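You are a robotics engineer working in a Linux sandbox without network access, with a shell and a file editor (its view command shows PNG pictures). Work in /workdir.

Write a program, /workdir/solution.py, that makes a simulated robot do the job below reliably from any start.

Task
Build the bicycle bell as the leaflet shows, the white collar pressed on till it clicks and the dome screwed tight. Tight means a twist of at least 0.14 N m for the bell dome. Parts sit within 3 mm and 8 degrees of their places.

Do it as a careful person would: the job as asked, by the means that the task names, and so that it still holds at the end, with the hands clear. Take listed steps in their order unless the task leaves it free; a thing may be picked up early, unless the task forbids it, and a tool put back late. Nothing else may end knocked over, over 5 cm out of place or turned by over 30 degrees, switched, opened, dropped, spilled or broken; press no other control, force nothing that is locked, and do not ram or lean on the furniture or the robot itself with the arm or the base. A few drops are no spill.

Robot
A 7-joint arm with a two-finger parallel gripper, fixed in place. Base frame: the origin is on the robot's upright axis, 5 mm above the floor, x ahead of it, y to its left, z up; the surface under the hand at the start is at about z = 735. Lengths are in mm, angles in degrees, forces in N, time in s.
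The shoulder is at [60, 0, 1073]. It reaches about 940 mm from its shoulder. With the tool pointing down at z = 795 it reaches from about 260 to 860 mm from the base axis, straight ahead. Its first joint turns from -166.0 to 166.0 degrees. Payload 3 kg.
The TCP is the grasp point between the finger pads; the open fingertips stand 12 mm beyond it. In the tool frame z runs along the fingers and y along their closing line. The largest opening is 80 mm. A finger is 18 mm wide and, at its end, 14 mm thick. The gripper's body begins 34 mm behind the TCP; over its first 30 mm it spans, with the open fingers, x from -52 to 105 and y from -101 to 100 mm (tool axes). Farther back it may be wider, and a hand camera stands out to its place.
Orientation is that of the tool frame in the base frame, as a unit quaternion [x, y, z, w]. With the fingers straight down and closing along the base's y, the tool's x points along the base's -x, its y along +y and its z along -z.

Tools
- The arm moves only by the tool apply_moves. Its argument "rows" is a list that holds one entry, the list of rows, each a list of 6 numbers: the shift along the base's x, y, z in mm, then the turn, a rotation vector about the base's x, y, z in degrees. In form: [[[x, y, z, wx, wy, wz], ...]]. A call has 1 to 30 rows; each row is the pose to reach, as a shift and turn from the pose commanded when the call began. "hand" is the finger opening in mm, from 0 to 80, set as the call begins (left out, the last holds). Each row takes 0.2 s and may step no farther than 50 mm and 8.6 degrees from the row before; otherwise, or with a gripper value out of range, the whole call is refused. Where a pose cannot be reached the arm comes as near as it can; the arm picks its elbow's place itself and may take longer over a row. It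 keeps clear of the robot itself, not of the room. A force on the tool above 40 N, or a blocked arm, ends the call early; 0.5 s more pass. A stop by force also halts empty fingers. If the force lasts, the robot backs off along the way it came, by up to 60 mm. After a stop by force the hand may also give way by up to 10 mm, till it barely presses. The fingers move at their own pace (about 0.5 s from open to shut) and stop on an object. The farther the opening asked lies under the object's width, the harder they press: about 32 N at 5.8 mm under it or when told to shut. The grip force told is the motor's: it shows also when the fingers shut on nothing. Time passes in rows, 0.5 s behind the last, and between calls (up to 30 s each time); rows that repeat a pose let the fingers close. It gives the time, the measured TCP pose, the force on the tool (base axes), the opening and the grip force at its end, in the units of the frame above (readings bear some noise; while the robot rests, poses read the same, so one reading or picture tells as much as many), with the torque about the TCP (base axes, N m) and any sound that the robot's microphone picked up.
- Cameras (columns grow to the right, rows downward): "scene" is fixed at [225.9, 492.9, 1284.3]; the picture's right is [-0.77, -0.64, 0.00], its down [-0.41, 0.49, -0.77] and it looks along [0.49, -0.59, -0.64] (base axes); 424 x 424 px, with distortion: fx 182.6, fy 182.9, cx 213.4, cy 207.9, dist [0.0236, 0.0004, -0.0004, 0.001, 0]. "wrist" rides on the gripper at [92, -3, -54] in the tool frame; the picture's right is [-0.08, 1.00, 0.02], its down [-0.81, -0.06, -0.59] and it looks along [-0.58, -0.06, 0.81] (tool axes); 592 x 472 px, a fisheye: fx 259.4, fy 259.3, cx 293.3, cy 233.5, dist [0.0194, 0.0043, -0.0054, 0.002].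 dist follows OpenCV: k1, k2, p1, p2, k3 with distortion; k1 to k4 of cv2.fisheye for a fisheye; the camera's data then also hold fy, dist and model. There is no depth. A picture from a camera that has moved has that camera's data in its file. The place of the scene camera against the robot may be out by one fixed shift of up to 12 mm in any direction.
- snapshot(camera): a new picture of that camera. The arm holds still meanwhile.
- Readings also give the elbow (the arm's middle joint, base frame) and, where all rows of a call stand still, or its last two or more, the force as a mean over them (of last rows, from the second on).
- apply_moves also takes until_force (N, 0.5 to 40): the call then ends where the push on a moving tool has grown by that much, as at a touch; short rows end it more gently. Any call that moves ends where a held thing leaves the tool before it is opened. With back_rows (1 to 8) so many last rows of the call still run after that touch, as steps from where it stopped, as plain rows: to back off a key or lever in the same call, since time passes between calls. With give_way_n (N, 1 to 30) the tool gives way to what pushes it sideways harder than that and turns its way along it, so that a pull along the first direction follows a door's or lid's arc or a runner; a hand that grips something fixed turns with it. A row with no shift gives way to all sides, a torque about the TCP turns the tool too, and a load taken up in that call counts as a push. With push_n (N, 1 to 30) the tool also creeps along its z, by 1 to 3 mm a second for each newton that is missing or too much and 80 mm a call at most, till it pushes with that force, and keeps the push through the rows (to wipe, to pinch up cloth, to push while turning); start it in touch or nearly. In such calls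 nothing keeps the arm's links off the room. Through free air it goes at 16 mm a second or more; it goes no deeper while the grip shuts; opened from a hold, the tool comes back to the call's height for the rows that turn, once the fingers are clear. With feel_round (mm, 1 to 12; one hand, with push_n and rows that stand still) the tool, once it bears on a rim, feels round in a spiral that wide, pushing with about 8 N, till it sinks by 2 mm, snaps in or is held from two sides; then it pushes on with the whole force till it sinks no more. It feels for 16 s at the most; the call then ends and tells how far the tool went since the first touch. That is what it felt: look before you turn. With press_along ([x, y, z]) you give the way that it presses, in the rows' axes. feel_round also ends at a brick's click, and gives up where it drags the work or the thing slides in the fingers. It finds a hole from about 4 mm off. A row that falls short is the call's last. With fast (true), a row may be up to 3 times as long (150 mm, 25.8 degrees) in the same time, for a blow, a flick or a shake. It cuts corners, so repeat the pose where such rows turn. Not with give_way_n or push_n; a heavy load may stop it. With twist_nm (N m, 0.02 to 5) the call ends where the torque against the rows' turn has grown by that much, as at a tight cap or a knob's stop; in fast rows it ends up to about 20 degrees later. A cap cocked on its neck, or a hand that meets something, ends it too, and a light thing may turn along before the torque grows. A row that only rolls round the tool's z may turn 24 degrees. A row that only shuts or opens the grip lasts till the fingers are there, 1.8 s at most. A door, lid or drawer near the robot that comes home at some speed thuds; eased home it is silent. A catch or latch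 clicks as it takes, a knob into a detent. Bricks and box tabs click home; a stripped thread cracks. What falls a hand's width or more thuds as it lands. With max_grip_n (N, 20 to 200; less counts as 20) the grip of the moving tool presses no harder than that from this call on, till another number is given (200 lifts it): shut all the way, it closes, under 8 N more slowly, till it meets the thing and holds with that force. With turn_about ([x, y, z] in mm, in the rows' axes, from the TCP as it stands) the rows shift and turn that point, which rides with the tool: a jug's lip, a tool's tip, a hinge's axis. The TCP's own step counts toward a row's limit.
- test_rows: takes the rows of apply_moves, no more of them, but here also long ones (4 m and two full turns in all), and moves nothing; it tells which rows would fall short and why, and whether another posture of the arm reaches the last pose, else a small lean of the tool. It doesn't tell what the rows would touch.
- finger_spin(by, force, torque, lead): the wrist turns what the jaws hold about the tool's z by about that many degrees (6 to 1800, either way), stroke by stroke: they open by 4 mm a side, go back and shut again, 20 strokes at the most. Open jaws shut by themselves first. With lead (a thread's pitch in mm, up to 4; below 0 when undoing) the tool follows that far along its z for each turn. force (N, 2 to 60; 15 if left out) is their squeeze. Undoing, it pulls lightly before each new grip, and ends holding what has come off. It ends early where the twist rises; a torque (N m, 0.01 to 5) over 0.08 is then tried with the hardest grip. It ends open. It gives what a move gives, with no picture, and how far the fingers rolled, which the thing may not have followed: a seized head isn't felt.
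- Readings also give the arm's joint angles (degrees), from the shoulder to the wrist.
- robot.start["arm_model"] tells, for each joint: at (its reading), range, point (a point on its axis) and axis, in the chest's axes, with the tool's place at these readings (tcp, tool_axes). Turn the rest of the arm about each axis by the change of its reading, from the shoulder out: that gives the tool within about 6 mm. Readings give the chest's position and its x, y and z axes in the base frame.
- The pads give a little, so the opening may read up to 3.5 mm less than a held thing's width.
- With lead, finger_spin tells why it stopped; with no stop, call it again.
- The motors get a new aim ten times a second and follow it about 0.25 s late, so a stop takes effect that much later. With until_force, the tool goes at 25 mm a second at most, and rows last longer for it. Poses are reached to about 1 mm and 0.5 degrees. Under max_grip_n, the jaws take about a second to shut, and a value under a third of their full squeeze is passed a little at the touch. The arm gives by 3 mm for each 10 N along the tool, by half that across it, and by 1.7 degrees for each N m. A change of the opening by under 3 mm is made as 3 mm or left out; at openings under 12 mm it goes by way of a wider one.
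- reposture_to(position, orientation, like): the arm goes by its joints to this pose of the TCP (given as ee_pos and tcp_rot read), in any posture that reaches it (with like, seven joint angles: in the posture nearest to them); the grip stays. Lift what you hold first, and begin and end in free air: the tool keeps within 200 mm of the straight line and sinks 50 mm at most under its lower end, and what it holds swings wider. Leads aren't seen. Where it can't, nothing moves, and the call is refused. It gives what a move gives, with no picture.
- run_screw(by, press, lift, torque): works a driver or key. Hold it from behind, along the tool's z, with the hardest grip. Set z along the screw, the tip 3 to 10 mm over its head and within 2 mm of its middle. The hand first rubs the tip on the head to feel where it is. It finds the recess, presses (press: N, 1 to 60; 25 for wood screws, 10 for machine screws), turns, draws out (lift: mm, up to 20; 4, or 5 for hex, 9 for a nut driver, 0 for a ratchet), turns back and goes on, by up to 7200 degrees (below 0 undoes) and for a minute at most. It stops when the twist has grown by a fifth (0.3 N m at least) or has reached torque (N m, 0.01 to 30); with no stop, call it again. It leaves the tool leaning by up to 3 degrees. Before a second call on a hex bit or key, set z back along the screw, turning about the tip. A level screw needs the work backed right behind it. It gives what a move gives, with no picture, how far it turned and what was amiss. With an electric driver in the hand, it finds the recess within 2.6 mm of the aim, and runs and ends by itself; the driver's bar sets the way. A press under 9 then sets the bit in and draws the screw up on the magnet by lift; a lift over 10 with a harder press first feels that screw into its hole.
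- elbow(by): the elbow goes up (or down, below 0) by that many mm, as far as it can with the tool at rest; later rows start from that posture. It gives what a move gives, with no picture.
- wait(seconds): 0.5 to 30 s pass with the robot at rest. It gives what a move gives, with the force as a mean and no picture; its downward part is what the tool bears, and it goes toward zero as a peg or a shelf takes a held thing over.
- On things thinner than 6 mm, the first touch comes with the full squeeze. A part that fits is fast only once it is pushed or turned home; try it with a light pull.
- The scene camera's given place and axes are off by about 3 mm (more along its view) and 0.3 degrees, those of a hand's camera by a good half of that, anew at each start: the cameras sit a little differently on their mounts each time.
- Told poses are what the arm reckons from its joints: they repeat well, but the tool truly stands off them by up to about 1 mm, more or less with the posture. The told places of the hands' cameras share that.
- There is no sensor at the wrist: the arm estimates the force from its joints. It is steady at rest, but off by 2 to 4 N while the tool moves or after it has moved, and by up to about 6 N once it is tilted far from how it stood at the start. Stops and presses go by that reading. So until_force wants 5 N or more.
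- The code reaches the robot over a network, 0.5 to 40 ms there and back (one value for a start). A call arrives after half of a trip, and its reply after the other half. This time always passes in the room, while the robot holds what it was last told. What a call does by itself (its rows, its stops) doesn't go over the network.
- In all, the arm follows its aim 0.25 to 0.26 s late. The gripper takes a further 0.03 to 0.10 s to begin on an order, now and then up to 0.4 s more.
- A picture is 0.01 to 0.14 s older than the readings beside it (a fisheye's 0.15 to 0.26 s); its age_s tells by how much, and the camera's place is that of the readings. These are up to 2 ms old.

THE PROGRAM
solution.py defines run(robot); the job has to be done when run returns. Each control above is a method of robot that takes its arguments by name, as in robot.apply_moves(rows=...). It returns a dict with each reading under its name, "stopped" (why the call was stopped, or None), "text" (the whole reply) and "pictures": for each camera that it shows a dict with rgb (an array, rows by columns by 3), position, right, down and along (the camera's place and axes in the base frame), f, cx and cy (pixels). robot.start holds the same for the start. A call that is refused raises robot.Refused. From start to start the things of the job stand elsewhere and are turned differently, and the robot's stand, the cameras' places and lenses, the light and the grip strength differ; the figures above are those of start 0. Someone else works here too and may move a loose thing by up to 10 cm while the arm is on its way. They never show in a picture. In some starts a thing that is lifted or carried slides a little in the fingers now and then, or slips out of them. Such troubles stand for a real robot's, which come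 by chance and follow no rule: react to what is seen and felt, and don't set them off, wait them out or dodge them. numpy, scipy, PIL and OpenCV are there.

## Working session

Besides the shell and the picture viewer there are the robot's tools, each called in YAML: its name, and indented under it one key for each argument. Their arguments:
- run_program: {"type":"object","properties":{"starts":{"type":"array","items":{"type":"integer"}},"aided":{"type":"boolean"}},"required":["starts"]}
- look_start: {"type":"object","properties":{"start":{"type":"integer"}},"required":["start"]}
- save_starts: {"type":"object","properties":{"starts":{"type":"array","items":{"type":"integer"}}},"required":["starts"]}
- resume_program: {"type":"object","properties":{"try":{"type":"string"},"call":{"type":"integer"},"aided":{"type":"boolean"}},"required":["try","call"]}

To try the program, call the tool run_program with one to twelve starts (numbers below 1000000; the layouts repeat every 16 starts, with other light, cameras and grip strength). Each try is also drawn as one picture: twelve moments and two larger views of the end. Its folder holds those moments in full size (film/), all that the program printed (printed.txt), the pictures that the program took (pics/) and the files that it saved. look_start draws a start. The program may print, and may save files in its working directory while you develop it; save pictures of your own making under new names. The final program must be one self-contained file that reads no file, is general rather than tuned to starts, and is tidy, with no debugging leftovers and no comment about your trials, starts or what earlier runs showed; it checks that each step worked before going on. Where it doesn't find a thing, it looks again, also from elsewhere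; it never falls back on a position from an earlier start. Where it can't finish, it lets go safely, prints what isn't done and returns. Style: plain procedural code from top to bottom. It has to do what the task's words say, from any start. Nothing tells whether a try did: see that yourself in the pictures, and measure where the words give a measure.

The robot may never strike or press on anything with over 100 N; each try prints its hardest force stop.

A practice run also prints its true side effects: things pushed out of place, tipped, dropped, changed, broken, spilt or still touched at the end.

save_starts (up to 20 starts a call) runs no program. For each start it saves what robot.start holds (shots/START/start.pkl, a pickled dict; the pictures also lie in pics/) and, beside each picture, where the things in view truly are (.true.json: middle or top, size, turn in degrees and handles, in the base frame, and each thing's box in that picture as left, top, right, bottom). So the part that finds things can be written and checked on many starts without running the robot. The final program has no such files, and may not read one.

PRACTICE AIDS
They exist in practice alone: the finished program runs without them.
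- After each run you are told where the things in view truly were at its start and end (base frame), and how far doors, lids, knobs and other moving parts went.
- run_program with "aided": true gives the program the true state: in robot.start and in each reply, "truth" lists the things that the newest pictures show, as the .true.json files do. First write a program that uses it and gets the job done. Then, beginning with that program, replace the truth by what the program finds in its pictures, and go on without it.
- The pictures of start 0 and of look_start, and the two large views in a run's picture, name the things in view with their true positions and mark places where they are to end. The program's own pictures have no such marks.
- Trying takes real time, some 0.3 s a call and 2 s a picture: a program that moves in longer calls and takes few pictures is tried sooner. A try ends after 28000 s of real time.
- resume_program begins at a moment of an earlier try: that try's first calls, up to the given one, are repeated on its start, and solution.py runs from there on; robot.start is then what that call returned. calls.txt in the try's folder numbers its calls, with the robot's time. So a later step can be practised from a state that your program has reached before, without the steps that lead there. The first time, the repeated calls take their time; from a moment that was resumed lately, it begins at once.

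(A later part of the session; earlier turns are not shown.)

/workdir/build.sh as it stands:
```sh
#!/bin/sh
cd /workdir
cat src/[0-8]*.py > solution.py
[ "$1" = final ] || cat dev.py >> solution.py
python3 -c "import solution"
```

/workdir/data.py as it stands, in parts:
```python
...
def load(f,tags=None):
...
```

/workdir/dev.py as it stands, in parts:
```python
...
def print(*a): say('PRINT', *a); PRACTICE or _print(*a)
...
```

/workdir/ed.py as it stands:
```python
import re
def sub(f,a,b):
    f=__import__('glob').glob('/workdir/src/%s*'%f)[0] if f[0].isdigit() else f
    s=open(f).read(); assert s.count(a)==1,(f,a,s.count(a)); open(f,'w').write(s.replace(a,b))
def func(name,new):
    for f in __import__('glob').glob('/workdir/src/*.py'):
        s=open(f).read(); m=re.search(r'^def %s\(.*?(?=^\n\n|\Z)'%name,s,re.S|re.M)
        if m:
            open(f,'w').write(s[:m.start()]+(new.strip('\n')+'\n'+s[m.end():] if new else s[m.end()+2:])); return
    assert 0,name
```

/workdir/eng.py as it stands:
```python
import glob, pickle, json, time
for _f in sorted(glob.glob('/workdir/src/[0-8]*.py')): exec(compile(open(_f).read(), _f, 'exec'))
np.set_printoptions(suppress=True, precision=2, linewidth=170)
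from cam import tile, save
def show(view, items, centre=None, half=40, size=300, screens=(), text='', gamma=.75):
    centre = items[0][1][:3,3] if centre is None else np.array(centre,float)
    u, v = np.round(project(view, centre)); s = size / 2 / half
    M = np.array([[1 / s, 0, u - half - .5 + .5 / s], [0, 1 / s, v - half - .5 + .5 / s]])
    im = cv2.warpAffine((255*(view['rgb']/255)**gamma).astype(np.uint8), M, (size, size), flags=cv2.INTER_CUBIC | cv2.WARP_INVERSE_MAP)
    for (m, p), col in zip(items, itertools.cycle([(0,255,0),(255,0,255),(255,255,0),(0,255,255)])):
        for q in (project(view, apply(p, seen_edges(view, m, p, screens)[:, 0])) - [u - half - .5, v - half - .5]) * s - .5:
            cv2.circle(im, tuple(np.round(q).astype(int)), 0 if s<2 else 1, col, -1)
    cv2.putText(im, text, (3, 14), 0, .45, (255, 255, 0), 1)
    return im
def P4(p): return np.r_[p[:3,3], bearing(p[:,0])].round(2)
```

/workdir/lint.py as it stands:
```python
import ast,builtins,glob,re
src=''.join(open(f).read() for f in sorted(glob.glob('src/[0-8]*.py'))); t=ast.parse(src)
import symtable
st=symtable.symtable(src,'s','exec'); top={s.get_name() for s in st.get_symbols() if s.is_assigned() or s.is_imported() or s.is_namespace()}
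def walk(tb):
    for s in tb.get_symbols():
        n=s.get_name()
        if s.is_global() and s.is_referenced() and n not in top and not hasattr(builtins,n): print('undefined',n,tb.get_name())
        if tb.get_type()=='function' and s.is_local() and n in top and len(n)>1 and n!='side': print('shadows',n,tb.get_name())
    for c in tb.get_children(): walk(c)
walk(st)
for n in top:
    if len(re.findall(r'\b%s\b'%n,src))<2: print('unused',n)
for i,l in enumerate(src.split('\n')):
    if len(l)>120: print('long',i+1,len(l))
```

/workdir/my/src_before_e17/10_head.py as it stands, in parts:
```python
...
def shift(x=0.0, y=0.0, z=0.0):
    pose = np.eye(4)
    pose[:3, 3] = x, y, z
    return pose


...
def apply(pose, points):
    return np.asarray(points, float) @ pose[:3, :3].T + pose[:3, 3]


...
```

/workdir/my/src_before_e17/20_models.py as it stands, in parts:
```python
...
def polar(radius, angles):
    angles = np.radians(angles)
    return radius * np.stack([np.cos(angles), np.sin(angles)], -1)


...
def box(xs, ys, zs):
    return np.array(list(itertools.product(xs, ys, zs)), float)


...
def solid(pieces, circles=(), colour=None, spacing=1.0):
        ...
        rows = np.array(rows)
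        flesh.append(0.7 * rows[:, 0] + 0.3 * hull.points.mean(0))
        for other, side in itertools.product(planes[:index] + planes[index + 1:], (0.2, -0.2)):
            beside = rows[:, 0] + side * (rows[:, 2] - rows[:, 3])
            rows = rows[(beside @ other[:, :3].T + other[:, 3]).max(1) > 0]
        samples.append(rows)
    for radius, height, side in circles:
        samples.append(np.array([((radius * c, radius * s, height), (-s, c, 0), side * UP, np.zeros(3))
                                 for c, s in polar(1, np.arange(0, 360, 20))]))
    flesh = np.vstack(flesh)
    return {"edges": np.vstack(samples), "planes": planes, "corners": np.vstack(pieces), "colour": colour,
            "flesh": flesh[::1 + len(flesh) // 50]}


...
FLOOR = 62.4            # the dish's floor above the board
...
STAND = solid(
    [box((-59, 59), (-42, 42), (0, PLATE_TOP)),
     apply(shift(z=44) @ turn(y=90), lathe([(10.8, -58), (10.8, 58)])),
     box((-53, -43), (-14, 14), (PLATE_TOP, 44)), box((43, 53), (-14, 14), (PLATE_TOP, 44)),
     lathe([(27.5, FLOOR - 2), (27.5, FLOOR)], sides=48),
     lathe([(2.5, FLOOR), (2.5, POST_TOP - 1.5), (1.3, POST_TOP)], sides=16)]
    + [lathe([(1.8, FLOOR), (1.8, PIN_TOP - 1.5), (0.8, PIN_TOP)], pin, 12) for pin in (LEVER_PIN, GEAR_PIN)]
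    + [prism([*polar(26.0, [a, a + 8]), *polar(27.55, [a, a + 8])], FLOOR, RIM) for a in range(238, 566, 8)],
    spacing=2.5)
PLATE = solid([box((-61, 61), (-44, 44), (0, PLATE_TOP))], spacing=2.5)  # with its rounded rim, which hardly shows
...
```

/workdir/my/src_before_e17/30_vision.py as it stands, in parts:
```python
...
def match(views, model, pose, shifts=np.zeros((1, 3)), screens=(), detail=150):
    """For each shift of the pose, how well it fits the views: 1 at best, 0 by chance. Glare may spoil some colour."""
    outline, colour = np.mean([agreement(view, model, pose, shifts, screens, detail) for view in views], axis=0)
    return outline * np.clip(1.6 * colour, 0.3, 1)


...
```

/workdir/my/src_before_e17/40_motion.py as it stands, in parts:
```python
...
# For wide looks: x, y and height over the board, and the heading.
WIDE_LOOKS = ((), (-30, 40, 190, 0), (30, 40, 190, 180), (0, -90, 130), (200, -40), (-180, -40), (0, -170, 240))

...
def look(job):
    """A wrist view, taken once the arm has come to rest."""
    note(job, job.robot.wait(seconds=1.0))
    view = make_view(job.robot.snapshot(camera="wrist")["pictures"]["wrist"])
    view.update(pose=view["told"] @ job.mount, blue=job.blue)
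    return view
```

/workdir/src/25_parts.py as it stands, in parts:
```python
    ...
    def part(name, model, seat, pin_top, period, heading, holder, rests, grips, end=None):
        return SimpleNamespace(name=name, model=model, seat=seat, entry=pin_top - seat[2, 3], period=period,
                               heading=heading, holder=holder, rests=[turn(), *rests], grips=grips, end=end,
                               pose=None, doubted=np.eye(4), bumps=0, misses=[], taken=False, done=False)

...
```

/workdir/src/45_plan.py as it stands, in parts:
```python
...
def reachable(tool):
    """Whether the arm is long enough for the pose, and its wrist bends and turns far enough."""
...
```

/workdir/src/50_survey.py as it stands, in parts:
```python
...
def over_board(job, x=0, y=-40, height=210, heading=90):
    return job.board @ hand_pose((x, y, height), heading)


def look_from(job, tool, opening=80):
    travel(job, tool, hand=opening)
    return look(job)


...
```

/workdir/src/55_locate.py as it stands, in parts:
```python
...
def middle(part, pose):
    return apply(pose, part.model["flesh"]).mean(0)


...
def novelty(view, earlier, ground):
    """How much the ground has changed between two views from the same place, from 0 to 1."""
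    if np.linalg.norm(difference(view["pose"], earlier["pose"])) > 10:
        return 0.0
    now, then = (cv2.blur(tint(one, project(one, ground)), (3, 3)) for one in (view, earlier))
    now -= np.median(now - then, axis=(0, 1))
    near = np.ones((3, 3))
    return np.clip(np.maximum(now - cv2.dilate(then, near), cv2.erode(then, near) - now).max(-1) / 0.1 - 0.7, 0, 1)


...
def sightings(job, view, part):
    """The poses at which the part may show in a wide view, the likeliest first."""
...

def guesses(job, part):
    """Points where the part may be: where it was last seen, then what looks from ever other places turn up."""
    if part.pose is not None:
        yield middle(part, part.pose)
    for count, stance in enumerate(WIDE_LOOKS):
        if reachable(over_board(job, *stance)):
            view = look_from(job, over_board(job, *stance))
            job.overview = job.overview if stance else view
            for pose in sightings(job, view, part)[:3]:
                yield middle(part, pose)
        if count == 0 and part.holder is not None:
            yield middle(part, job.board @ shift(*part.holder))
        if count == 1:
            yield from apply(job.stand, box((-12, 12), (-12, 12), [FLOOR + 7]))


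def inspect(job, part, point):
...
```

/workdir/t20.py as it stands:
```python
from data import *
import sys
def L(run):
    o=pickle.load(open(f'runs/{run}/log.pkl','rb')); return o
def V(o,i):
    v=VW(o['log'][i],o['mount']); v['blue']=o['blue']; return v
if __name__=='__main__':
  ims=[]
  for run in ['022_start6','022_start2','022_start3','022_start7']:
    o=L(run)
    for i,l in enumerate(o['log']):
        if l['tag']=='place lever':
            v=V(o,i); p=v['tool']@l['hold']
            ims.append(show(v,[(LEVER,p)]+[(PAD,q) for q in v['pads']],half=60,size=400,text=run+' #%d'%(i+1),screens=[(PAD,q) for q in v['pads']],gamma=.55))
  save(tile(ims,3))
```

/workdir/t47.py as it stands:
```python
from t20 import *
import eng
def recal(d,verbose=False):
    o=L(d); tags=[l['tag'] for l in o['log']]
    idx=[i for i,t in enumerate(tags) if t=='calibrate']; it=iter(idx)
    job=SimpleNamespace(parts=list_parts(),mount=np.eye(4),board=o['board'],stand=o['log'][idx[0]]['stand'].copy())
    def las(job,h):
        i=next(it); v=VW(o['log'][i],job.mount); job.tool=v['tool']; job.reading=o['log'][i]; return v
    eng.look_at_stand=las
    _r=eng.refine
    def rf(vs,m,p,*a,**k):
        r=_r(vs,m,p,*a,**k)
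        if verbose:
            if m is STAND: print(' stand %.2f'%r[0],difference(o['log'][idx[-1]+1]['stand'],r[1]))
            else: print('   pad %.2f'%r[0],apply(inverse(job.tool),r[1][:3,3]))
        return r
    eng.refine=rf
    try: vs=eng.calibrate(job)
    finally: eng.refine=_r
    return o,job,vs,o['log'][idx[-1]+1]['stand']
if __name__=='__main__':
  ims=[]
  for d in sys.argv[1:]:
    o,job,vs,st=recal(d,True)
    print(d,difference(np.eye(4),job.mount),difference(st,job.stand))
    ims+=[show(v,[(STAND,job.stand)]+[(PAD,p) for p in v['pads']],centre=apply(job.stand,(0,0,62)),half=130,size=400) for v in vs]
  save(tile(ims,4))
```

```bash
cd /workdir && cat > e19.py <<'EOF'
from ed import *
sub('20','''*polar(26.0, [a, a + 8])''','''*polar(25.8, [a, a + 8])''')
sub('20','''range(238, 566, 8)],
    spacing=2.5)''','''range(238, 566, 8)],
    [(25.7, FLOOR, 1)], spacing=2.3)''')
sub('20','np.arange(0, 360, 20))]))','np.arange(0, 360, min(20, np.degrees(spacing / radius))))]))')
sub('55','''        return 0.0
    now, then''','''        return np.zeros(ground.shape[:2])
    now, then''')
sub('40','WIDE_LOOKS = ((), (-30','WIDE_LOOKS = ((-30')
sub('40','blue=job.blue)','tool=job.tool, blue=job.blue)')
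func('guesses','''
def guesses(job, part):
    """Points where the part may be: where it was last seen, then what looks from ever other places turn up."""
    if part.pose is not None:
        yield middle(part, part.pose)
    job.overview = look_from(job, job.first_view["tool"])
    yield from (middle(part, pose) for pose in sightings(job, job.overview, part)[:3])
    if part.holder is not None:
        yield middle(part, job.board @ shift(*part.holder))
    for count, stance in enumerate(WIDE_LOOKS):
        if reachable(over_board(job, *stance)):
            view = look_from(job, over_board(job, *stance))
            yield from (middle(part, pose) for pose in sightings(job, view, part)[:3])
        if count == 0:
            yield from apply(job.stand, box((-12, 12), (-12, 12), [FLOOR + 7]))
''')
EOF
python3 e19.py; python3 lint.py; awk 'length>120' src/*.py; ./build.sh; cat > t56.py <<'EOF'
from t47 import *
D=pickle.load(open('my/cal.pkl','rb')); R=[]
for name,seats,st,vs,_ in D:
    o,job,v2,s0=recal(name); R.append((seats,job.stand[2,3]-st[2,3],match(v2,STAND,job.stand)[0]))
R=np.array(R); print((R[:,0]-R[:,1]),R.mean(0),R[:,2].min())
EOF
OMP_NUM_THREADS=1 python3 t56.py
```

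```text
unused run
[-0.33 -0.28 -0.3  -0.6  -0.59 -0.12 -0.51 -0.94 -0.43 -0.22 -0.06 -0.04 -0.18 -0.48 -0.35 -0.83 -0.53 -0.61 -0.19 -0.71 -0.92 -0.3  -0.11 -0.19 -0.75  0.04 -0.56 -0.6
 -0.92  0.   -0.92 -0.31] [-0.35  0.08  0.52] 0.47122793904001525
```

run_program:
  starts: [37,48,55,56,57,58,60,61,62,63,64,65]
  aided: true

```text
start 37: the program ran to its end; ended at 1051 s after 722 calls; force stops 0; side effects: none; picture: runs/035_start37/film.png
truly, at the start (base frame, mm): thumb lever middle [425.0, 595.0, 758.0], turned -90.0 degrees; gear wheel middle [538.0, 627.0, 756.0], turned -31.0 degrees; striker arm middle [493.0, 672.0, 761.0], turned 163.0 degrees; bell dome middle [697.0, 421.0, 756.0], turned -159.0 degrees
truly, at the end (base frame, mm): thumb lever middle [562.0, 529.0, 812.0], turned -45.0 degrees; bell dome middle [583.0, 524.0, 823.0], turned -119.0 degrees; bell stand middle [583.0, 524.0, 788.0], turned -46.0 degrees; bell kit board middle [576.0, 517.0, 756.0], turned -45.0 degrees; bell leaflet middle [743.0, 682.0, 865.0], turned -45.0 degrees
dome: tight at 0.42 N m
The bell is built.

start 48: the program ran to its end; ended at 1011 s after 705 calls; force stops 0; side effects: none; picture: runs/035_start48/film.png
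truly, at the start (base frame, mm): thumb lever middle [710.0, 251.0, 758.0], turned -147.0 degrees; gear wheel middle [799.0, 175.0, 756.0], turned 67.0 degrees; striker arm middle [812.0, 236.0, 761.0], turned -24.0 degrees; bell dome middle [766.0, -138.0, 755.0], turned -72.0 degrees
truly, at the end (base frame, mm): thumb lever middle [730.0, 100.0, 812.0], turned -102.0 degrees; bell dome middle [738.0, 80.0, 822.0], turned -55.0 degrees; bell stand middle [738.0, 80.0, 787.0], turned -102.0 degrees; bell kit board middle [728.0, 82.0, 755.0], turned -102.0 degrees; bell leaflet middle [957.0, 34.0, 864.0], turned -102.0 degrees
dome: tight at 0.21 N m
The bell is built.

start 55: the program ran to its end; ended at 1008 s after 710 calls; force stops 0; side effects: none; picture: runs/035_start55/film.png
truly, at the start (base frame, mm): thumb lever middle [715.0, 302.0, 760.0], turned -140.0 degrees; gear wheel middle [811.0, 237.0, 758.0], turned -105.0 degrees; striker arm middle [817.0, 299.0, 763.0], turned 80.0 degrees; bell dome middle [740.0, -68.0, 757.0], turned -165.0 degrees
truly, at the end (base frame, mm): thumb lever middle [753.0, 154.0, 814.0], turned -99.0 degrees; bell dome middle [763.0, 135.0, 824.0], turned 125.0 degrees; bell stand middle [763.0, 135.0, 789.0], turned -95.0 degrees; bell kit board middle [752.0, 137.0, 758.0], turned -95.0 degrees; bell leaflet middle [985.0, 115.0, 866.0], turned -95.0 degrees
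truly, parts that move: bicycle bell lever turns from 0 (shut) to 35 (open) degrees: -0 at the start, -0 to -0 on the way, -0 at the end
dome: tight at 0.42 N m
The bell is built.

start 56: the program ran to its end; ended at 992 s after 689 calls; force stops 0; side effects: none; picture: runs/035_start56/film.png
truly, at the start (base frame, mm): thumb lever middle [494.0, 488.0, 773.0], turned 39.0 degrees; gear wheel middle [606.0, 508.0, 771.0], turned -49.0 degrees; striker arm middle [563.0, 554.0, 776.0], turned 54.0 degrees; striker ring middle [678.0, 283.0, 771.0], turned -33.0 degrees; striker ring middle [717.0, 242.0, 771.0], turned -48.0 degrees; retaining collar middle [749.0, 360.0, 773.0], turned 44.0 degrees; bell dome middle [764.0, 276.0, 771.0], turned -15.0 degrees
truly, at the end (base frame, mm): thumb lever middle [631.0, 410.0, 827.0], turned -48.0 degrees; bell dome middle [651.0, 405.0, 838.0], turned -53.0 degrees; bell stand middle [651.0, 405.0, 803.0], turned -46.0 degrees; bell kit board middle [644.0, 398.0, 771.0], turned -46.0 degrees; bell leaflet middle [849.0, 531.0, 880.0], turned -47.0 degrees
dome: tight at 0.25 N m
The bell is built.

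start 57: the program ran to its end; ended at 995 s after 676 calls; force stops 0; side effects: none; picture: runs/035_start57/film.png
truly, at the start (base frame, mm): thumb lever middle [605.0, 440.0, 769.0], turned -132.0 degrees; gear wheel middle [710.0, 389.0, 767.0], turned 107.0 degrees; striker arm middle [707.0, 452.0, 772.0], turned 163.0 degrees; bell dome middle [669.0, 97.0, 766.0], turned 96.0 degrees; bell stand middle [676.0, 282.0, 798.0], turned -87.0 degrees; bell kit board middle [666.0, 282.0, 767.0], turned -87.0 degrees
truly, at the end (base frame, mm): thumb lever middle [663.0, 299.0, 823.0], turned -89.0 degrees; bell dome middle [676.0, 282.0, 833.0], turned -176.0 degrees; bell stand middle [676.0, 282.0, 798.0], turned -87.0 degrees; bell kit board middle [666.0, 282.0, 767.0], turned -87.0 degrees; bell leaflet middle [903.0, 309.0, 876.0], turned -87.0 degrees
dome: tight at 0.40 N m
The bell is built.

start 58: the program ran to its end; ended at 990 s after 678 calls; force stops 0; side effects: none; picture: runs/035_start58/film.png
truly, at the start (base frame, mm): thumb lever middle [732.0, 195.0, 772.0], turned 85.0 degrees; striker arm middle [827.0, 201.0, 775.0], turned 27.0 degrees; bell dome middle [767.0, -113.0, 769.0], turned 138.0 degrees; folded blue t-shirt middle [570.0, -393.0, 798.0], turned -102.0 degrees; folded blue t-shirt middle [572.0, -392.0, 777.0], turned -101.0 degrees; folded blue t-shirt middle [574.0, -400.0, 756.0], turned -104.0 degrees
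truly, at the end (base frame, mm): thumb lever middle [744.0, 66.0, 826.0], turned -105.0 degrees; bell dome middle [751.0, 46.0, 836.0], turned 161.0 degrees; bell stand middle [751.0, 46.0, 802.0], turned -103.0 degrees; bell kit board middle [742.0, 48.0, 770.0], turned -103.0 degrees; bell leaflet middle [970.0, -3.0, 879.0], turned -103.0 degrees
dome: tight at 0.28 N m
The bell is built.

start 60: the program ran to its end; ended at 975 s after 688 calls; force stops 0; side effects: none; picture: runs/035_start60/film.png
truly, at the start (base frame, mm): thumb lever middle [493.0, 501.0, 762.0], turned -19.0 degrees; gear wheel middle [599.0, 516.0, 760.0], turned -54.0 degrees; striker arm middle [564.0, 568.0, 765.0], turned -19.0 degrees; bell dome middle [807.0, 253.0, 759.0], turned -120.0 degrees
truly, at the end (base frame, mm): thumb lever middle [604.0, 415.0, 816.0], turned -60.0 degrees; bell dome middle [623.0, 406.0, 826.0], turned -144.0 degrees; bell stand middle [623.0, 406.0, 791.0], turned -57.0 degrees; bell kit board middle [615.0, 400.0, 760.0], turned -57.0 degrees; bell leaflet middle [811.0, 529.0, 869.0], turned -57.0 degrees
dome: tight at 0.55 N m
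The bell is built.

start 61: the program ran to its end; ended at 955 s after 666 calls; force stops 0; side effects: none; picture: runs/035_start61/film.png
truly, at the start (base frame, mm): thumb lever middle [651.0, 317.0, 776.0], turned -77.0 degrees; gear wheel middle [745.0, 265.0, 774.0], turned -108.0 degrees; striker arm middle [747.0, 328.0, 779.0], turned -57.0 degrees; striker ring middle [633.0, 56.0, 774.0], turned -76.0 degrees; bell dome middle [758.0, 4.0, 773.0], turned 96.0 degrees; bell stand middle [702.0, 161.0, 805.0], turned -92.0 degrees; bell kit board middle [692.0, 162.0, 774.0], turned -92.0 degrees
truly, at the end (base frame, mm): thumb lever middle [691.0, 180.0, 830.0], turned -91.0 degrees; bell dome middle [702.0, 162.0, 840.0], turned 108.0 degrees; bell stand middle [702.0, 162.0, 805.0], turned -92.0 degrees; bell kit board middle [692.0, 161.0, 774.0], turned -92.0 degrees; bell leaflet middle [930.0, 145.0, 883.0], turned -91.0 degrees
dome: tight at 0.58 N m
The bell is built.

start 62: the program ran to its end; ended at 1204 s after 805 calls; force stops 0; side effects: none; picture: runs/035_start62/film.png
truly, at the start (base frame, mm): thumb lever middle [584.0, 485.0, 771.0], turned 79.0 degrees; gear wheel middle [702.0, 451.0, 769.0], turned -89.0 degrees; striker arm middle [694.0, 513.0, 774.0], turned -6.0 degrees; striker ring middle [624.0, 227.0, 769.0], turned 115.0 degrees; striker ring middle [631.0, 172.0, 769.0], turned -89.0 degrees; bell dome middle [751.0, 195.0, 769.0], turned -81.0 degrees; folded blue t-shirt middle [653.0, -133.0, 797.0], turned -83.0 degrees; bell stand middle [675.0, 341.0, 801.0], turned -83.0 degrees; folded blue t-shirt middle [654.0, -132.0, 776.0], turned -82.0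 degrees; bell kit board middle [665.0, 340.0, 769.0], turned -83.0 degrees; folded blue t-shirt middle [659.0, -139.0, 755.0], turned -84.0 degrees
truly, at the end (base frame, mm): thumb lever middle [662.0, 357.0, 825.0], turned -82.0 degrees; bell dome middle [675.0, 341.0, 836.0], turned -69.0 degrees; bell stand middle [675.0, 341.0, 801.0], turned -83.0 degrees; bell kit board middle [665.0, 340.0, 769.0], turned -83.0 degrees; bell leaflet middle [898.0, 369.0, 878.0], turned -83.0 degrees
right ring: it left the fingers
dome: tight at 0.52 N m
The bell is built.

start 63: the program ran to its end; ended at 1003 s after 700 calls; force stops 0; side effects: none; picture: runs/035_start63/film.png
truly, at the start (base frame, mm): thumb lever middle [619.0, 403.0, 760.0], turned -34.0 degrees; gear wheel middle [722.0, 376.0, 758.0], turned -98.0 degrees; striker arm middle [716.0, 439.0, 763.0], turned -94.0 degrees; bell dome middle [750.0, 103.0, 757.0], turned 146.0 degrees
truly, at the end (base frame, mm): thumb lever middle [680.0, 285.0, 814.0], turned -85.0 degrees; bell dome middle [693.0, 269.0, 824.0], turned 146.0 degrees; bell stand middle [693.0, 269.0, 789.0], turned -84.0 degrees; bell kit board middle [684.0, 267.0, 758.0], turned -84.0 degrees; bell leaflet middle [916.0, 297.0, 867.0], turned -84.0 degrees
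dome: tight at 0.25 N m
The bell is built.

start 64: the program ran to its end; ended at 1002 s after 700 calls; force stops 0; side effects: none; picture: runs/035_start64/film.png
truly, at the start (base frame, mm): thumb lever middle [710.0, 251.0, 774.0], turned -147.0 degrees; striker arm middle [812.0, 236.0, 777.0], turned -24.0 degrees; bell dome middle [766.0, -138.0, 771.0], turned -72.0 degrees; folded blue t-shirt middle [561.0, -360.0, 800.0], turned -102.0 degrees; folded blue t-shirt middle [563.0, -360.0, 779.0], turned -101.0 degrees; folded blue t-shirt middle [565.0, -368.0, 758.0], turned -103.0 degrees
truly, at the end (base frame, mm): thumb lever middle [730.0, 99.0, 828.0], turned -103.0 degrees; bell dome middle [738.0, 80.0, 838.0], turned -54.0 degrees; bell stand middle [738.0, 80.0, 803.0], turned -102.0 degrees; bell kit board middle [728.0, 82.0, 772.0], turned -102.0 degrees; bell leaflet middle [957.0, 34.0, 881.0], turned -102.0 degrees
dome: tight at 0.48 N m
The bell is built.

start 65: the program ran to its end; ended at 1027 s after 721 calls; force stops 0; side effects: none; picture: runs/035_start65/film.png
truly, at the start (base frame, mm): thumb lever middle [575.0, 387.0, 773.0], turned 171.0 degrees; gear wheel middle [692.0, 403.0, 771.0], turned -40.0 degrees; striker arm middle [650.0, 450.0, 776.0], turned 146.0 degrees; bell dome middle [840.0, 155.0, 770.0], turned 160.0 degrees
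truly, at the end (base frame, mm): thumb lever middle [711.0, 303.0, 827.0], turned -47.0 degrees; bell dome middle [731.0, 297.0, 837.0], turned -125.0 degrees; bell stand middle [731.0, 297.0, 802.0], turned -49.0 degrees; bell kit board middle [724.0, 291.0, 771.0], turned -49.0 degrees; bell leaflet middle [896.0, 457.0, 879.0], turned -48.0 degrees
dome: tight at 0.55 N m
The bell is built.
```

```bash
cd /workdir && ls runs/035_start55 runs/035_start55/film; grep -rl "bicycle bell" runs --include=*.txt --include=*.json | head; python3 - <<'EOF'
import pickle,glob,collections
for d in ['runs/035_start55','runs/035_start56','runs/033_start39']:
    o=pickle.load(open(d+'/log.pkl','rb'))
    print(d,collections.Counter(t['name'] for l in o['log'] for t in l['truth'] or []))
    print([t for t in o['log'][-1]['truth'] if 'stand' in t['name'] or 'bicycle' in t['name'] or 'dome' in t['name']])
EOF
grep -E "seat lever|squared" runs/035_start55/log.txt
```

```text
runs/035_start55:
calls.txt
film
film.png
log.pkl
log.txt
pics
printed.txt
solution.py

runs/035_start55/film:
00_0s.png
01_47s.png
02_93s.png
03_120s.png
04_171s.png
05_243s.png
06_344s.png
07_473s.png
08_650s.png
09_761s.png
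10_890s.png
11_1008s.png
runs/030_start24/log.txt
runs/035_start55 Counter({'striker ring': 81, 'thumb lever': 66, 'gear wheel': 66, 'striker arm': 66, 'bell dome': 66, 'bell stand': 65, 'bell kit board': 65, 'bell leaflet': 64, 'retaining collar': 41, 'folded blue t-shirt': 39, 'blue t-shirt': 9, 'bicycle bell': 1, 'bicycle bell lever': 1})
[{'name': 'bell dome', 'centre': [762.0, 135.0, 824.0], 'size': [58.0, 58.0, 22.0], 'yaw': 128.0, 'tilt': 0, 'foot_top_z': [813.0, 835.0]}, {'name': 'bell stand', 'centre': [762.0, 135.0, 789.0], 'size': [120.0, 84.0, 86.0], 'yaw': -95.0, 'tilt': 0, 'foot_top_z': [746.0, 832.0]}]
runs/035_start56 Counter({'striker ring': 80, 'bell dome': 65, 'bell stand': 64, 'bell kit board': 64, 'bell leaflet': 63, 'thumb lever': 54, 'striker arm': 48, 'retaining collar': 44, 'gear wheel': 43, 'folded blue t-shirt': 39, 'freehub stand': 12, 'axle stand': 12, 'hub repair board': 10, 'blue t-shirt': 9, 'cassette kit board': 9})
[{'name': 'bell dome', 'centre': [651.0, 405.0, 838.0], 'size': [58.0, 58.0, 22.0], 'yaw': -52.0, 'tilt': 0, 'foot_top_z': [826.0, 849.0]}, {'name': 'bell stand', 'centre': [651.0, 405.0, 803.0], 'size': [120.0, 84.0, 86.0], 'yaw': -46.0, 'tilt': 0, 'foot_top_z': [759.0, 846.0]}]
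runs/033_start39 Counter({'striker ring': 77, 'thumb lever': 65, 'gear wheel': 65, 'striker arm': 65, 'bell dome': 65, 'bell stand': 64, 'bell kit board': 64, 'bell leaflet': 63, 'folded blue t-shirt': 42, 'retaining collar': 42, 'blue t-shirt': 9})
[{'name': 'bell dome', 'centre': [762.0, 135.0, 829.0], 'size': [58.0, 58.0, 22.0], 'yaw': 125.0, 'tilt': 0, 'foot_top_z': [818.0, 840.0]}, {'name': 'bell stand', 'centre': [762.0, 135.0, 795.0], 'size': [120.0, 84.0, 86.0], 'yaw': -96.0, 'tilt': 0, 'foot_top_z': [751.0, 838.0]}]
 121.4 seat lever 0.49 [-0.36 -3.34] #14 [([-19.4, -1.2, 68.5], -5, 0)]
 562.2 seat lever 0.45 [ 0.07 -3.31] #51 [([-19.4, -1.2, 68.5], -5, 0)]
```

View /workdir/runs/035_start55/film.png

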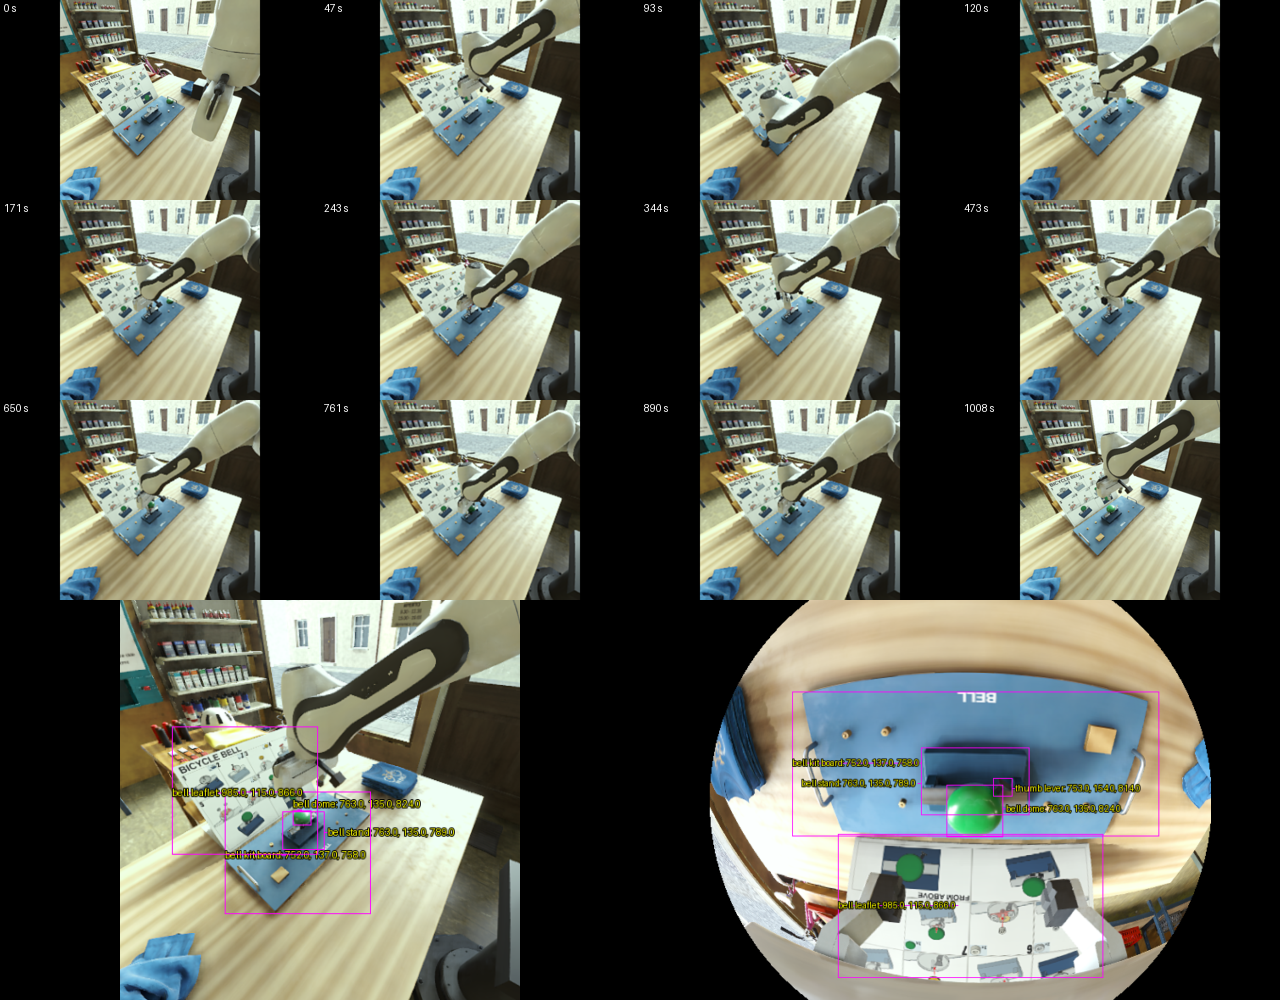

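```bash
cd /workdir && grep -o ".\{40\}bicycle bell.\{60\}" runs/030_start24/log.txt | head -2; python3 - <<'EOF'
import pickle,glob,re,numpy as np
o=pickle.load(open('runs/035_start55/log.pkl','rb'))
print([(i,t['centre']) for i,l in enumerate(o['log']) for t in l['truth'] or [] if 'bicycle' in t['name']])
for name in ('lever','striker arm'):
    R=[]
    for d in sorted(glob.glob('runs/029*')+glob.glob('runs/03[345]_*')):
        s=open(d+'/log.txt').read()
        m=re.findall(r'seat %s \S+ \[\s*(\S+)\s+(\S+)\s*\] #\d+ \[\(\[.*?\], (-?\d+)'%name,s)
        if m: R.append((float(m[-1][1]),(int(m[-1][2])+90)%180-90,s.count('squared '+name)))
    R=np.array(R); print(name,'true',R[:,1],'\n err',(R[:,1]-R[:,0]).round(1),'\n squared',R[:,2])
R=[]
for d in sorted(glob.glob('runs/029*')+glob.glob('runs/03[345]_*')):
    s=open(d+'/log.txt').read(); m=re.findall(r'seat right ring \S+ \[\s*(\S+)\s+(\S+)\s*\] #(\d+)',s)
    if m:
        o=pickle.load(open(d+'/log.pkl','rb')); T={t['name']:t for t in o['log'][int(m[-1][2])-1]['truth']}
        if 'striker arm' in T: R.append((float(m[-1][1]),(T['striker arm']['yaw']-T['bell stand']['yaw']+90)%180-90))
print(np.array(R).T)
EOF
```

```text
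[(54, [1162.0, 21.0, 782.0]), (54, [1186.0, 0.0, 783.0])]
lever true [ 2.  1. -4.  1.  0. -1. -1. -1. -2.  0.  0.  3. -1.  1.  0. -1.  1. -2.
  2.  0.  1.  0. -2.  0.  2. -1.  1.  0. -4. -1.  1.  0. -5. -2. -2. -3.
 -3.  0.  1.  0. -1.  1.] 
 err [-1.2  0.9 -0.8  1.2  0.3 -0.5 -0.9 -1.5  0.8 -0.2  0.6  0.3 -1.1 -1.6
 -0.   0.7  0.6  0.5  1.5  0.5  1.2 -0.4  1.3 -0.3 -1.  -1.  -2.1  0.2
 -0.8 -0.3 -2.3 -0.4 -1.7  0.6  0.6 -1.1  0.   2.6  1.1 -0.1 -1.6 -2.1] 
 squared [0. 0. 0. 1. 0. 0. 0. 0. 0. 0. 1. 0. 0. 0. 0. 0. 0. 0. 1. 0. 1. 0. 1. 0.
 0. 0. 1. 0. 0. 0. 1. 0. 0. 0. 0. 0. 0. 0. 0. 0. 0. 0.]
striker arm true [ 1. -3.  0.  1.  0.  0. -2.  0.  0. -3.  0.  1. -1.  1. -2.  0.  1.  2.
  0.  1. -1.  0.  1.  2. -1.  1. -2.  0.  0.  0.  1.  0.  0.  1.  1.  0.
  0.  1.  0.  0.  2.  0.] 
 err [ 0.6 -0.  -0.   0.4 -0.2 -1.1  0.2 -0.5 -2.7 -0.5 -0.7  0.6 -1.4 -1.4
 -0.2 -0.4 -1.6 -0.5 -0.6 -1.8 -0.8  0.2 -1.9  1.9 -0.6  1.3 -2.1 -0.8
 -3.  -0.1  0.6 -1.  -0.6  0.3  0.3 -2.3 -0.5  0.9 -0.4 -0.2  1.8 -0.4] 
 squared [0. 0. 0. 0. 0. 0. 0. 0. 0. 0. 0. 0. 0. 0. 0. 0. 0. 0. 0. 0. 0. 0. 0. 0.
 0. 0. 0. 0. 0. 0. 0. 0. 0. 0. 0. 0. 0. 0. 0. 0. 0. 0.]
[[ 0.74 -0.31 -3.47  1.47  1.18 -2.8   2.41  0.52 -0.27 -0.37   inf -1.5
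  -0.08 -0.37 -0.41 -0.97 -0.79  0.6   2.63  1.34  2.64 -0.55  0.05  0.28
   0.87  0.3  -2.55 -0.47  0.14  1.15 -2.06  1.21 -2.48 -2.    1.6   1.32
   0.41 -1.29  0.54 -0.48 -0.5   2.09]
 [ 1.   -2.    0.    1.    0.    0.   -1.    0.    0.   -1.    1.    0.
  -1.    0.   -2.   -1.    1.    2.    0.    1.    1.    0.    1.    2.
  -1.    1.   -2.    0.    0.   -1.    1.    0.    0.    1.    1.    1.
   0.    1.    0.    0.    1.    0.  ]]
```

```bash
cd /workdir && ./build.sh && echo "DROP_P = 0.6" >> solution.py && cp -r src my/src_run035
```

```text
(no output)
```

run_program:
  starts: [66,67,68,70,72,73,76,77]
  aided: true

```text
start 66: the program ran to its end; ended at 1628 s after 1039 calls; force stops 0; side effects: none; picture: runs/036_start66/film.png
truly, at the start (base frame, mm): thumb lever middle [597.0, 533.0, 763.0], turned 2.0 degrees; gear wheel middle [709.0, 478.0, 761.0], turned 81.0 degrees; striker arm middle [701.0, 540.0, 766.0], turned 115.0 degrees; striker ring middle [634.0, 253.0, 761.0], turned -92.0 degrees; bell dome middle [696.0, 191.0, 760.0], turned 152.0 degrees; bell stand middle [684.0, 368.0, 792.0], turned -82.0 degrees; bell kit board middle [674.0, 367.0, 761.0], turned -82.0 degrees
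truly, at the end (base frame, mm): thumb lever middle [671.0, 384.0, 817.0], turned -81.0 degrees; bell dome middle [684.0, 368.0, 827.0], turned -134.0 degrees; bell stand middle [684.0, 368.0, 792.0], turned -82.0 degrees; bell kit board middle [674.0, 367.0, 761.0], turned -82.0 degrees; bell leaflet middle [907.0, 399.0, 869.0], turned -82.0 degrees
gear: it left the fingers
left ring: it left the fingers
right ring: it left the fingers
collar: it left the fingers
dome: tight at 0.46 N m
The bell is built.

start 67: the program ran to its end; ended at 1875 s after 1222 calls; force stops 3, the hardest at 43 N; side effects: none; picture: runs/036_start67/film.png
truly, at the start (base frame, mm): thumb lever middle [564.0, 549.0, 767.0], turned -128.0 degrees; striker arm middle [665.0, 567.0, 770.0], turned 156.0 degrees; bell dome middle [654.0, 207.0, 764.0], turned 152.0 degrees
truly, at the end (base frame, mm): thumb lever middle [633.0, 415.0, 821.0], turned -83.0 degrees; bell dome middle [647.0, 399.0, 831.0], turned 94.0 degrees; bell stand middle [647.0, 399.0, 797.0], turned -82.0 degrees; bell kit board middle [636.0, 395.0, 765.0], turned -83.0 degrees; bell leaflet middle [873.0, 423.0, 874.0], turned -82.0 degrees
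gear: stopped in row 1: the force on the tool passed its limit at 40 N (the readings are from after the stop); the commanded pose is now the measured one
left ring: it left the fingers
left ring: stopped in row 5: the force on the tool passed its limit at 43 N (the readings are from after the stop); the commanded pose is now the measured one
left ring: stopped in row 5: the force on the tool passed its limit at 40 N (the readings are from after the stop); the commanded pose is now the measured one
left ring: it has to be put down and taken another way
right ring: it left the fingers
collar: it left the fingers
collar: it didn't click
dome: tight at 0.40 N m
The bell is built.

start 68: the program ran to its end; ended at 1970 s after 907 calls; force stops 0; side effects: none; picture: runs/036_start68/film.png
truly, at the start (base frame, mm): thumb lever middle [640.0, 322.0, 756.0], turned 19.0 degrees; gear wheel middle [746.0, 255.0, 754.0], turned -102.0 degrees; striker arm middle [749.0, 318.0, 759.0], turned 129.0 degrees; striker ring middle [632.0, 48.0, 754.0], turned 115.0 degrees; striker ring middle [630.0, -8.0, 754.0], turned -91.0 degrees; bell dome middle [739.0, -24.0, 753.0], turned 51.0 degrees; bell stand middle [702.0, 152.0, 786.0], turned -93.0 degrees; bell kit board middle [692.0, 153.0, 754.0], turned -93.0 degrees; folded blue t-shirt middle [600.0, -311.0, 782.0], turned -92.0 degrees; folded blue t-shirt middle [601.0, -311.0, 761.0], turned -91.0 degrees
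truly, at the end (base frame, mm): thumb lever middle [691.0, 171.0, 810.0], turned -93.0 degrees; striker arm middle [749.0, 318.0, 759.0], turned 129.0 degrees; striker ring middle [632.0, 48.0, 754.0], turned 115.0 degrees; striker ring middle [630.0, -8.0, 754.0], turned -91.0 degrees; retaining collar middle [737.0, 50.0, 756.0], turned -3.0 degrees; bell dome middle [739.0, -24.0, 753.0], turned 51.0 degrees; bell stand middle [702.0, 152.0, 786.0], turned -93.0 degrees; bell kit board middle [692.0, 153.0, 754.0], turned -93.0 degrees; bell leaflet middle [933.0, 190.0, 863.0], turned -93.0 degrees
lever: it left the fingers
gear: it left the fingers
gear: it lies where the hand can't get at it
gear: it lies where the hand can't get at it
gear: it lies where the hand can't get at it
gear: it lies where the hand can't get at it
Stopped: the gear wasn't found where the hand can get at it. Not done: fit gear, fit striker arm, fit left ring, fit right ring, fit collar, press collar, straighten right ring, straighten lever, fit dome, tighten dome

start 70: the program ran to its end; ended at 1197 s after 821 calls; force stops 0; side effects: none; picture: runs/036_start70/film.png
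truly, at the start (base frame, mm): thumb lever middle [574.0, 458.0, 757.0], turned 116.0 degrees; gear wheel middle [704.0, 436.0, 755.0], turned 103.0 degrees; striker arm middle [692.0, 497.0, 760.0], turned -178.0 degrees; bell dome middle [805.0, 139.0, 754.0], turned -148.0 degrees
truly, at the end (base frame, mm): thumb lever middle [673.0, 339.0, 811.0], turned -78.0 degrees; bell dome middle [687.0, 324.0, 821.0], turned -132.0 degrees; bell stand middle [687.0, 324.0, 786.0], turned -78.0 degrees; bell kit board middle [677.0, 323.0, 755.0], turned -78.0 degrees; bell leaflet middle [900.0, 413.0, 864.0], turned -79.0 degrees
right ring: it left the fingers
collar: it left the fingers
dome: tight at 0.42 N m
The bell is built.

start 72: the program ran to its end; ended at 1647 s after 1028 calls; force stops 0; side effects: none; picture: runs/036_start72/film.png
truly, at the start (base frame, mm): thumb lever middle [425.0, 560.0, 759.0], turned 39.0 degrees; gear wheel middle [537.0, 580.0, 757.0], turned -49.0 degrees; striker arm middle [493.0, 625.0, 762.0], turned 54.0 degrees; retaining collar middle [679.0, 432.0, 759.0], turned 44.0 degrees; bell dome middle [695.0, 348.0, 756.0], turned -15.0 degrees
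truly, at the end (base frame, mm): thumb lever middle [561.0, 482.0, 813.0], turned -47.0 degrees; bell dome middle [581.0, 477.0, 823.0], turned -58.0 degrees; bell stand middle [581.0, 477.0, 788.0], turned -46.0 degrees; bell kit board middle [574.0, 470.0, 757.0], turned -46.0 degrees; bell leaflet middle [780.0, 603.0, 866.0], turned -47.0 degrees
lever: it left the fingers
lever: it had to be slid into the open
lever: stopped in row 2: the held thing left the tool; the commanded pose is now the measured one
lever: it has to be put down and taken another way
gear: it left the fingers
right ring: it left the fingers
dome: tight at 0.55 N m
The bell is built.

start 73: the program ran to its end; ended at 1943 s after 1254 calls; force stops 0; side effects: none; picture: runs/036_start73/film.png
truly, at the start (base frame, mm): thumb lever middle [336.0, 609.0, 772.0], turned -87.0 degrees; gear wheel middle [446.0, 647.0, 770.0], turned 152.0 degrees; striker arm middle [399.0, 689.0, 775.0], turned -152.0 degrees; bell dome middle [624.0, 411.0, 770.0], turned 141.0 degrees; bell stand middle [497.0, 547.0, 802.0], turned -42.0 degrees; bell kit board middle [491.0, 539.0, 770.0], turned -42.0 degrees
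truly, at the end (base frame, mm): thumb lever middle [476.0, 551.0, 826.0], turned -44.0 degrees; bell dome middle [497.0, 547.0, 837.0], turned 152.0 degrees; bell stand middle [497.0, 547.0, 802.0], turned -42.0 degrees; bell kit board middle [491.0, 540.0, 770.0], turned -42.0 degrees; bell leaflet middle [639.0, 727.0, 879.0], turned -42.0 degrees
gear: it left the fingers
striker arm: it left the fingers
striker arm: it has to be put down and taken another way
striker arm: it left the fingers
striker arm: it has to be put down and taken another way
striker arm: it has to be put down and taken another way
left ring: it left the fingers
collar: it left the fingers
dome: it left the fingers
dome: it left the fingers
dome: tight at 0.35 N m
The bell is built.

start 76: the program ran to its end; ended at 2560 s after 1380 calls; force stops 0; side effects: ringer collar on the floor; picture: runs/036_start76/film.png
truly, at the start (base frame, mm): thumb lever middle [493.0, 501.0, 761.0], turned -19.0 degrees; gear wheel middle [599.0, 516.0, 759.0], turned -54.0 degrees; striker arm middle [564.0, 568.0, 764.0], turned -19.0 degrees; striker ring middle [627.0, 281.0, 759.0], turned 123.0 degrees; bell dome middle [807.0, 253.0, 758.0], turned -120.0 degrees; bell stand middle [623.0, 406.0, 790.0], turned -57.0 degrees; bell kit board middle [614.0, 400.0, 759.0], turned -57.0 degrees
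truly, at the end (base frame, mm): thumb lever middle [604.0, 414.0, 815.0], turned -56.0 degrees; gear wheel middle [635.0, 414.0, 812.0], turned -163.0 degrees; striker arm middle [623.0, 406.0, 817.0], turned -57.0 degrees; striker ring middle [632.0, 393.0, 821.0], turned 114.0 degrees; striker ring middle [614.0, 420.0, 821.0], turned -36.0 degrees; bell dome middle [807.0, 253.0, 758.0], turned -120.0 degrees; bell stand middle [623.0, 406.0, 790.0], turned -57.0 degrees; bell kit board middle [615.0, 400.0, 759.0], turned -57.0 degrees; bell leaflet middle [811.0, 529.0, 868.0], turned -57.0 degrees
lever: it left the fingers
lever: it left the fingers
lever: it has to be put down and taken another way
lever: it left the fingers
lever: it has to be put down and taken another way
lever: it left the fingers
gear: it left the fingers
gear: it has to be put down and taken another way
gear: it has to be put down and taken another way
right ring: it left the fingers
collar: it left the fingers
Stopped: the collar wasn't found where the hand can get at it. Not done: fit collar, press collar, straighten right ring, straighten lever, fit dome, tighten dome

start 77: the program ran to its end; ended at 1269 s after 844 calls; force stops 0; side effects: none; picture: runs/036_start77/film.png
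truly, at the start (base frame, mm): thumb lever middle [651.0, 317.0, 770.0], turned -77.0 degrees; gear wheel middle [745.0, 265.0, 768.0], turned -108.0 degrees; striker arm middle [747.0, 328.0, 773.0], turned -57.0 degrees; bell dome middle [758.0, 4.0, 767.0], turned 96.0 degrees
truly, at the end (base frame, mm): thumb lever middle [692.0, 179.0, 824.0], turned -92.0 degrees; bell dome middle [702.0, 161.0, 834.0], turned 109.0 degrees; bell stand middle [702.0, 161.0, 799.0], turned -92.0 degrees; bell kit board middle [692.0, 161.0, 768.0], turned -92.0 degrees; bell leaflet middle [931.0, 144.0, 876.0], turned -92.0 degrees
lever: it left the fingers
lever: it left the fingers
right ring: it left the fingers
dome: it left the fingers
dome: tight at 0.41 N m
The bell is built.
```

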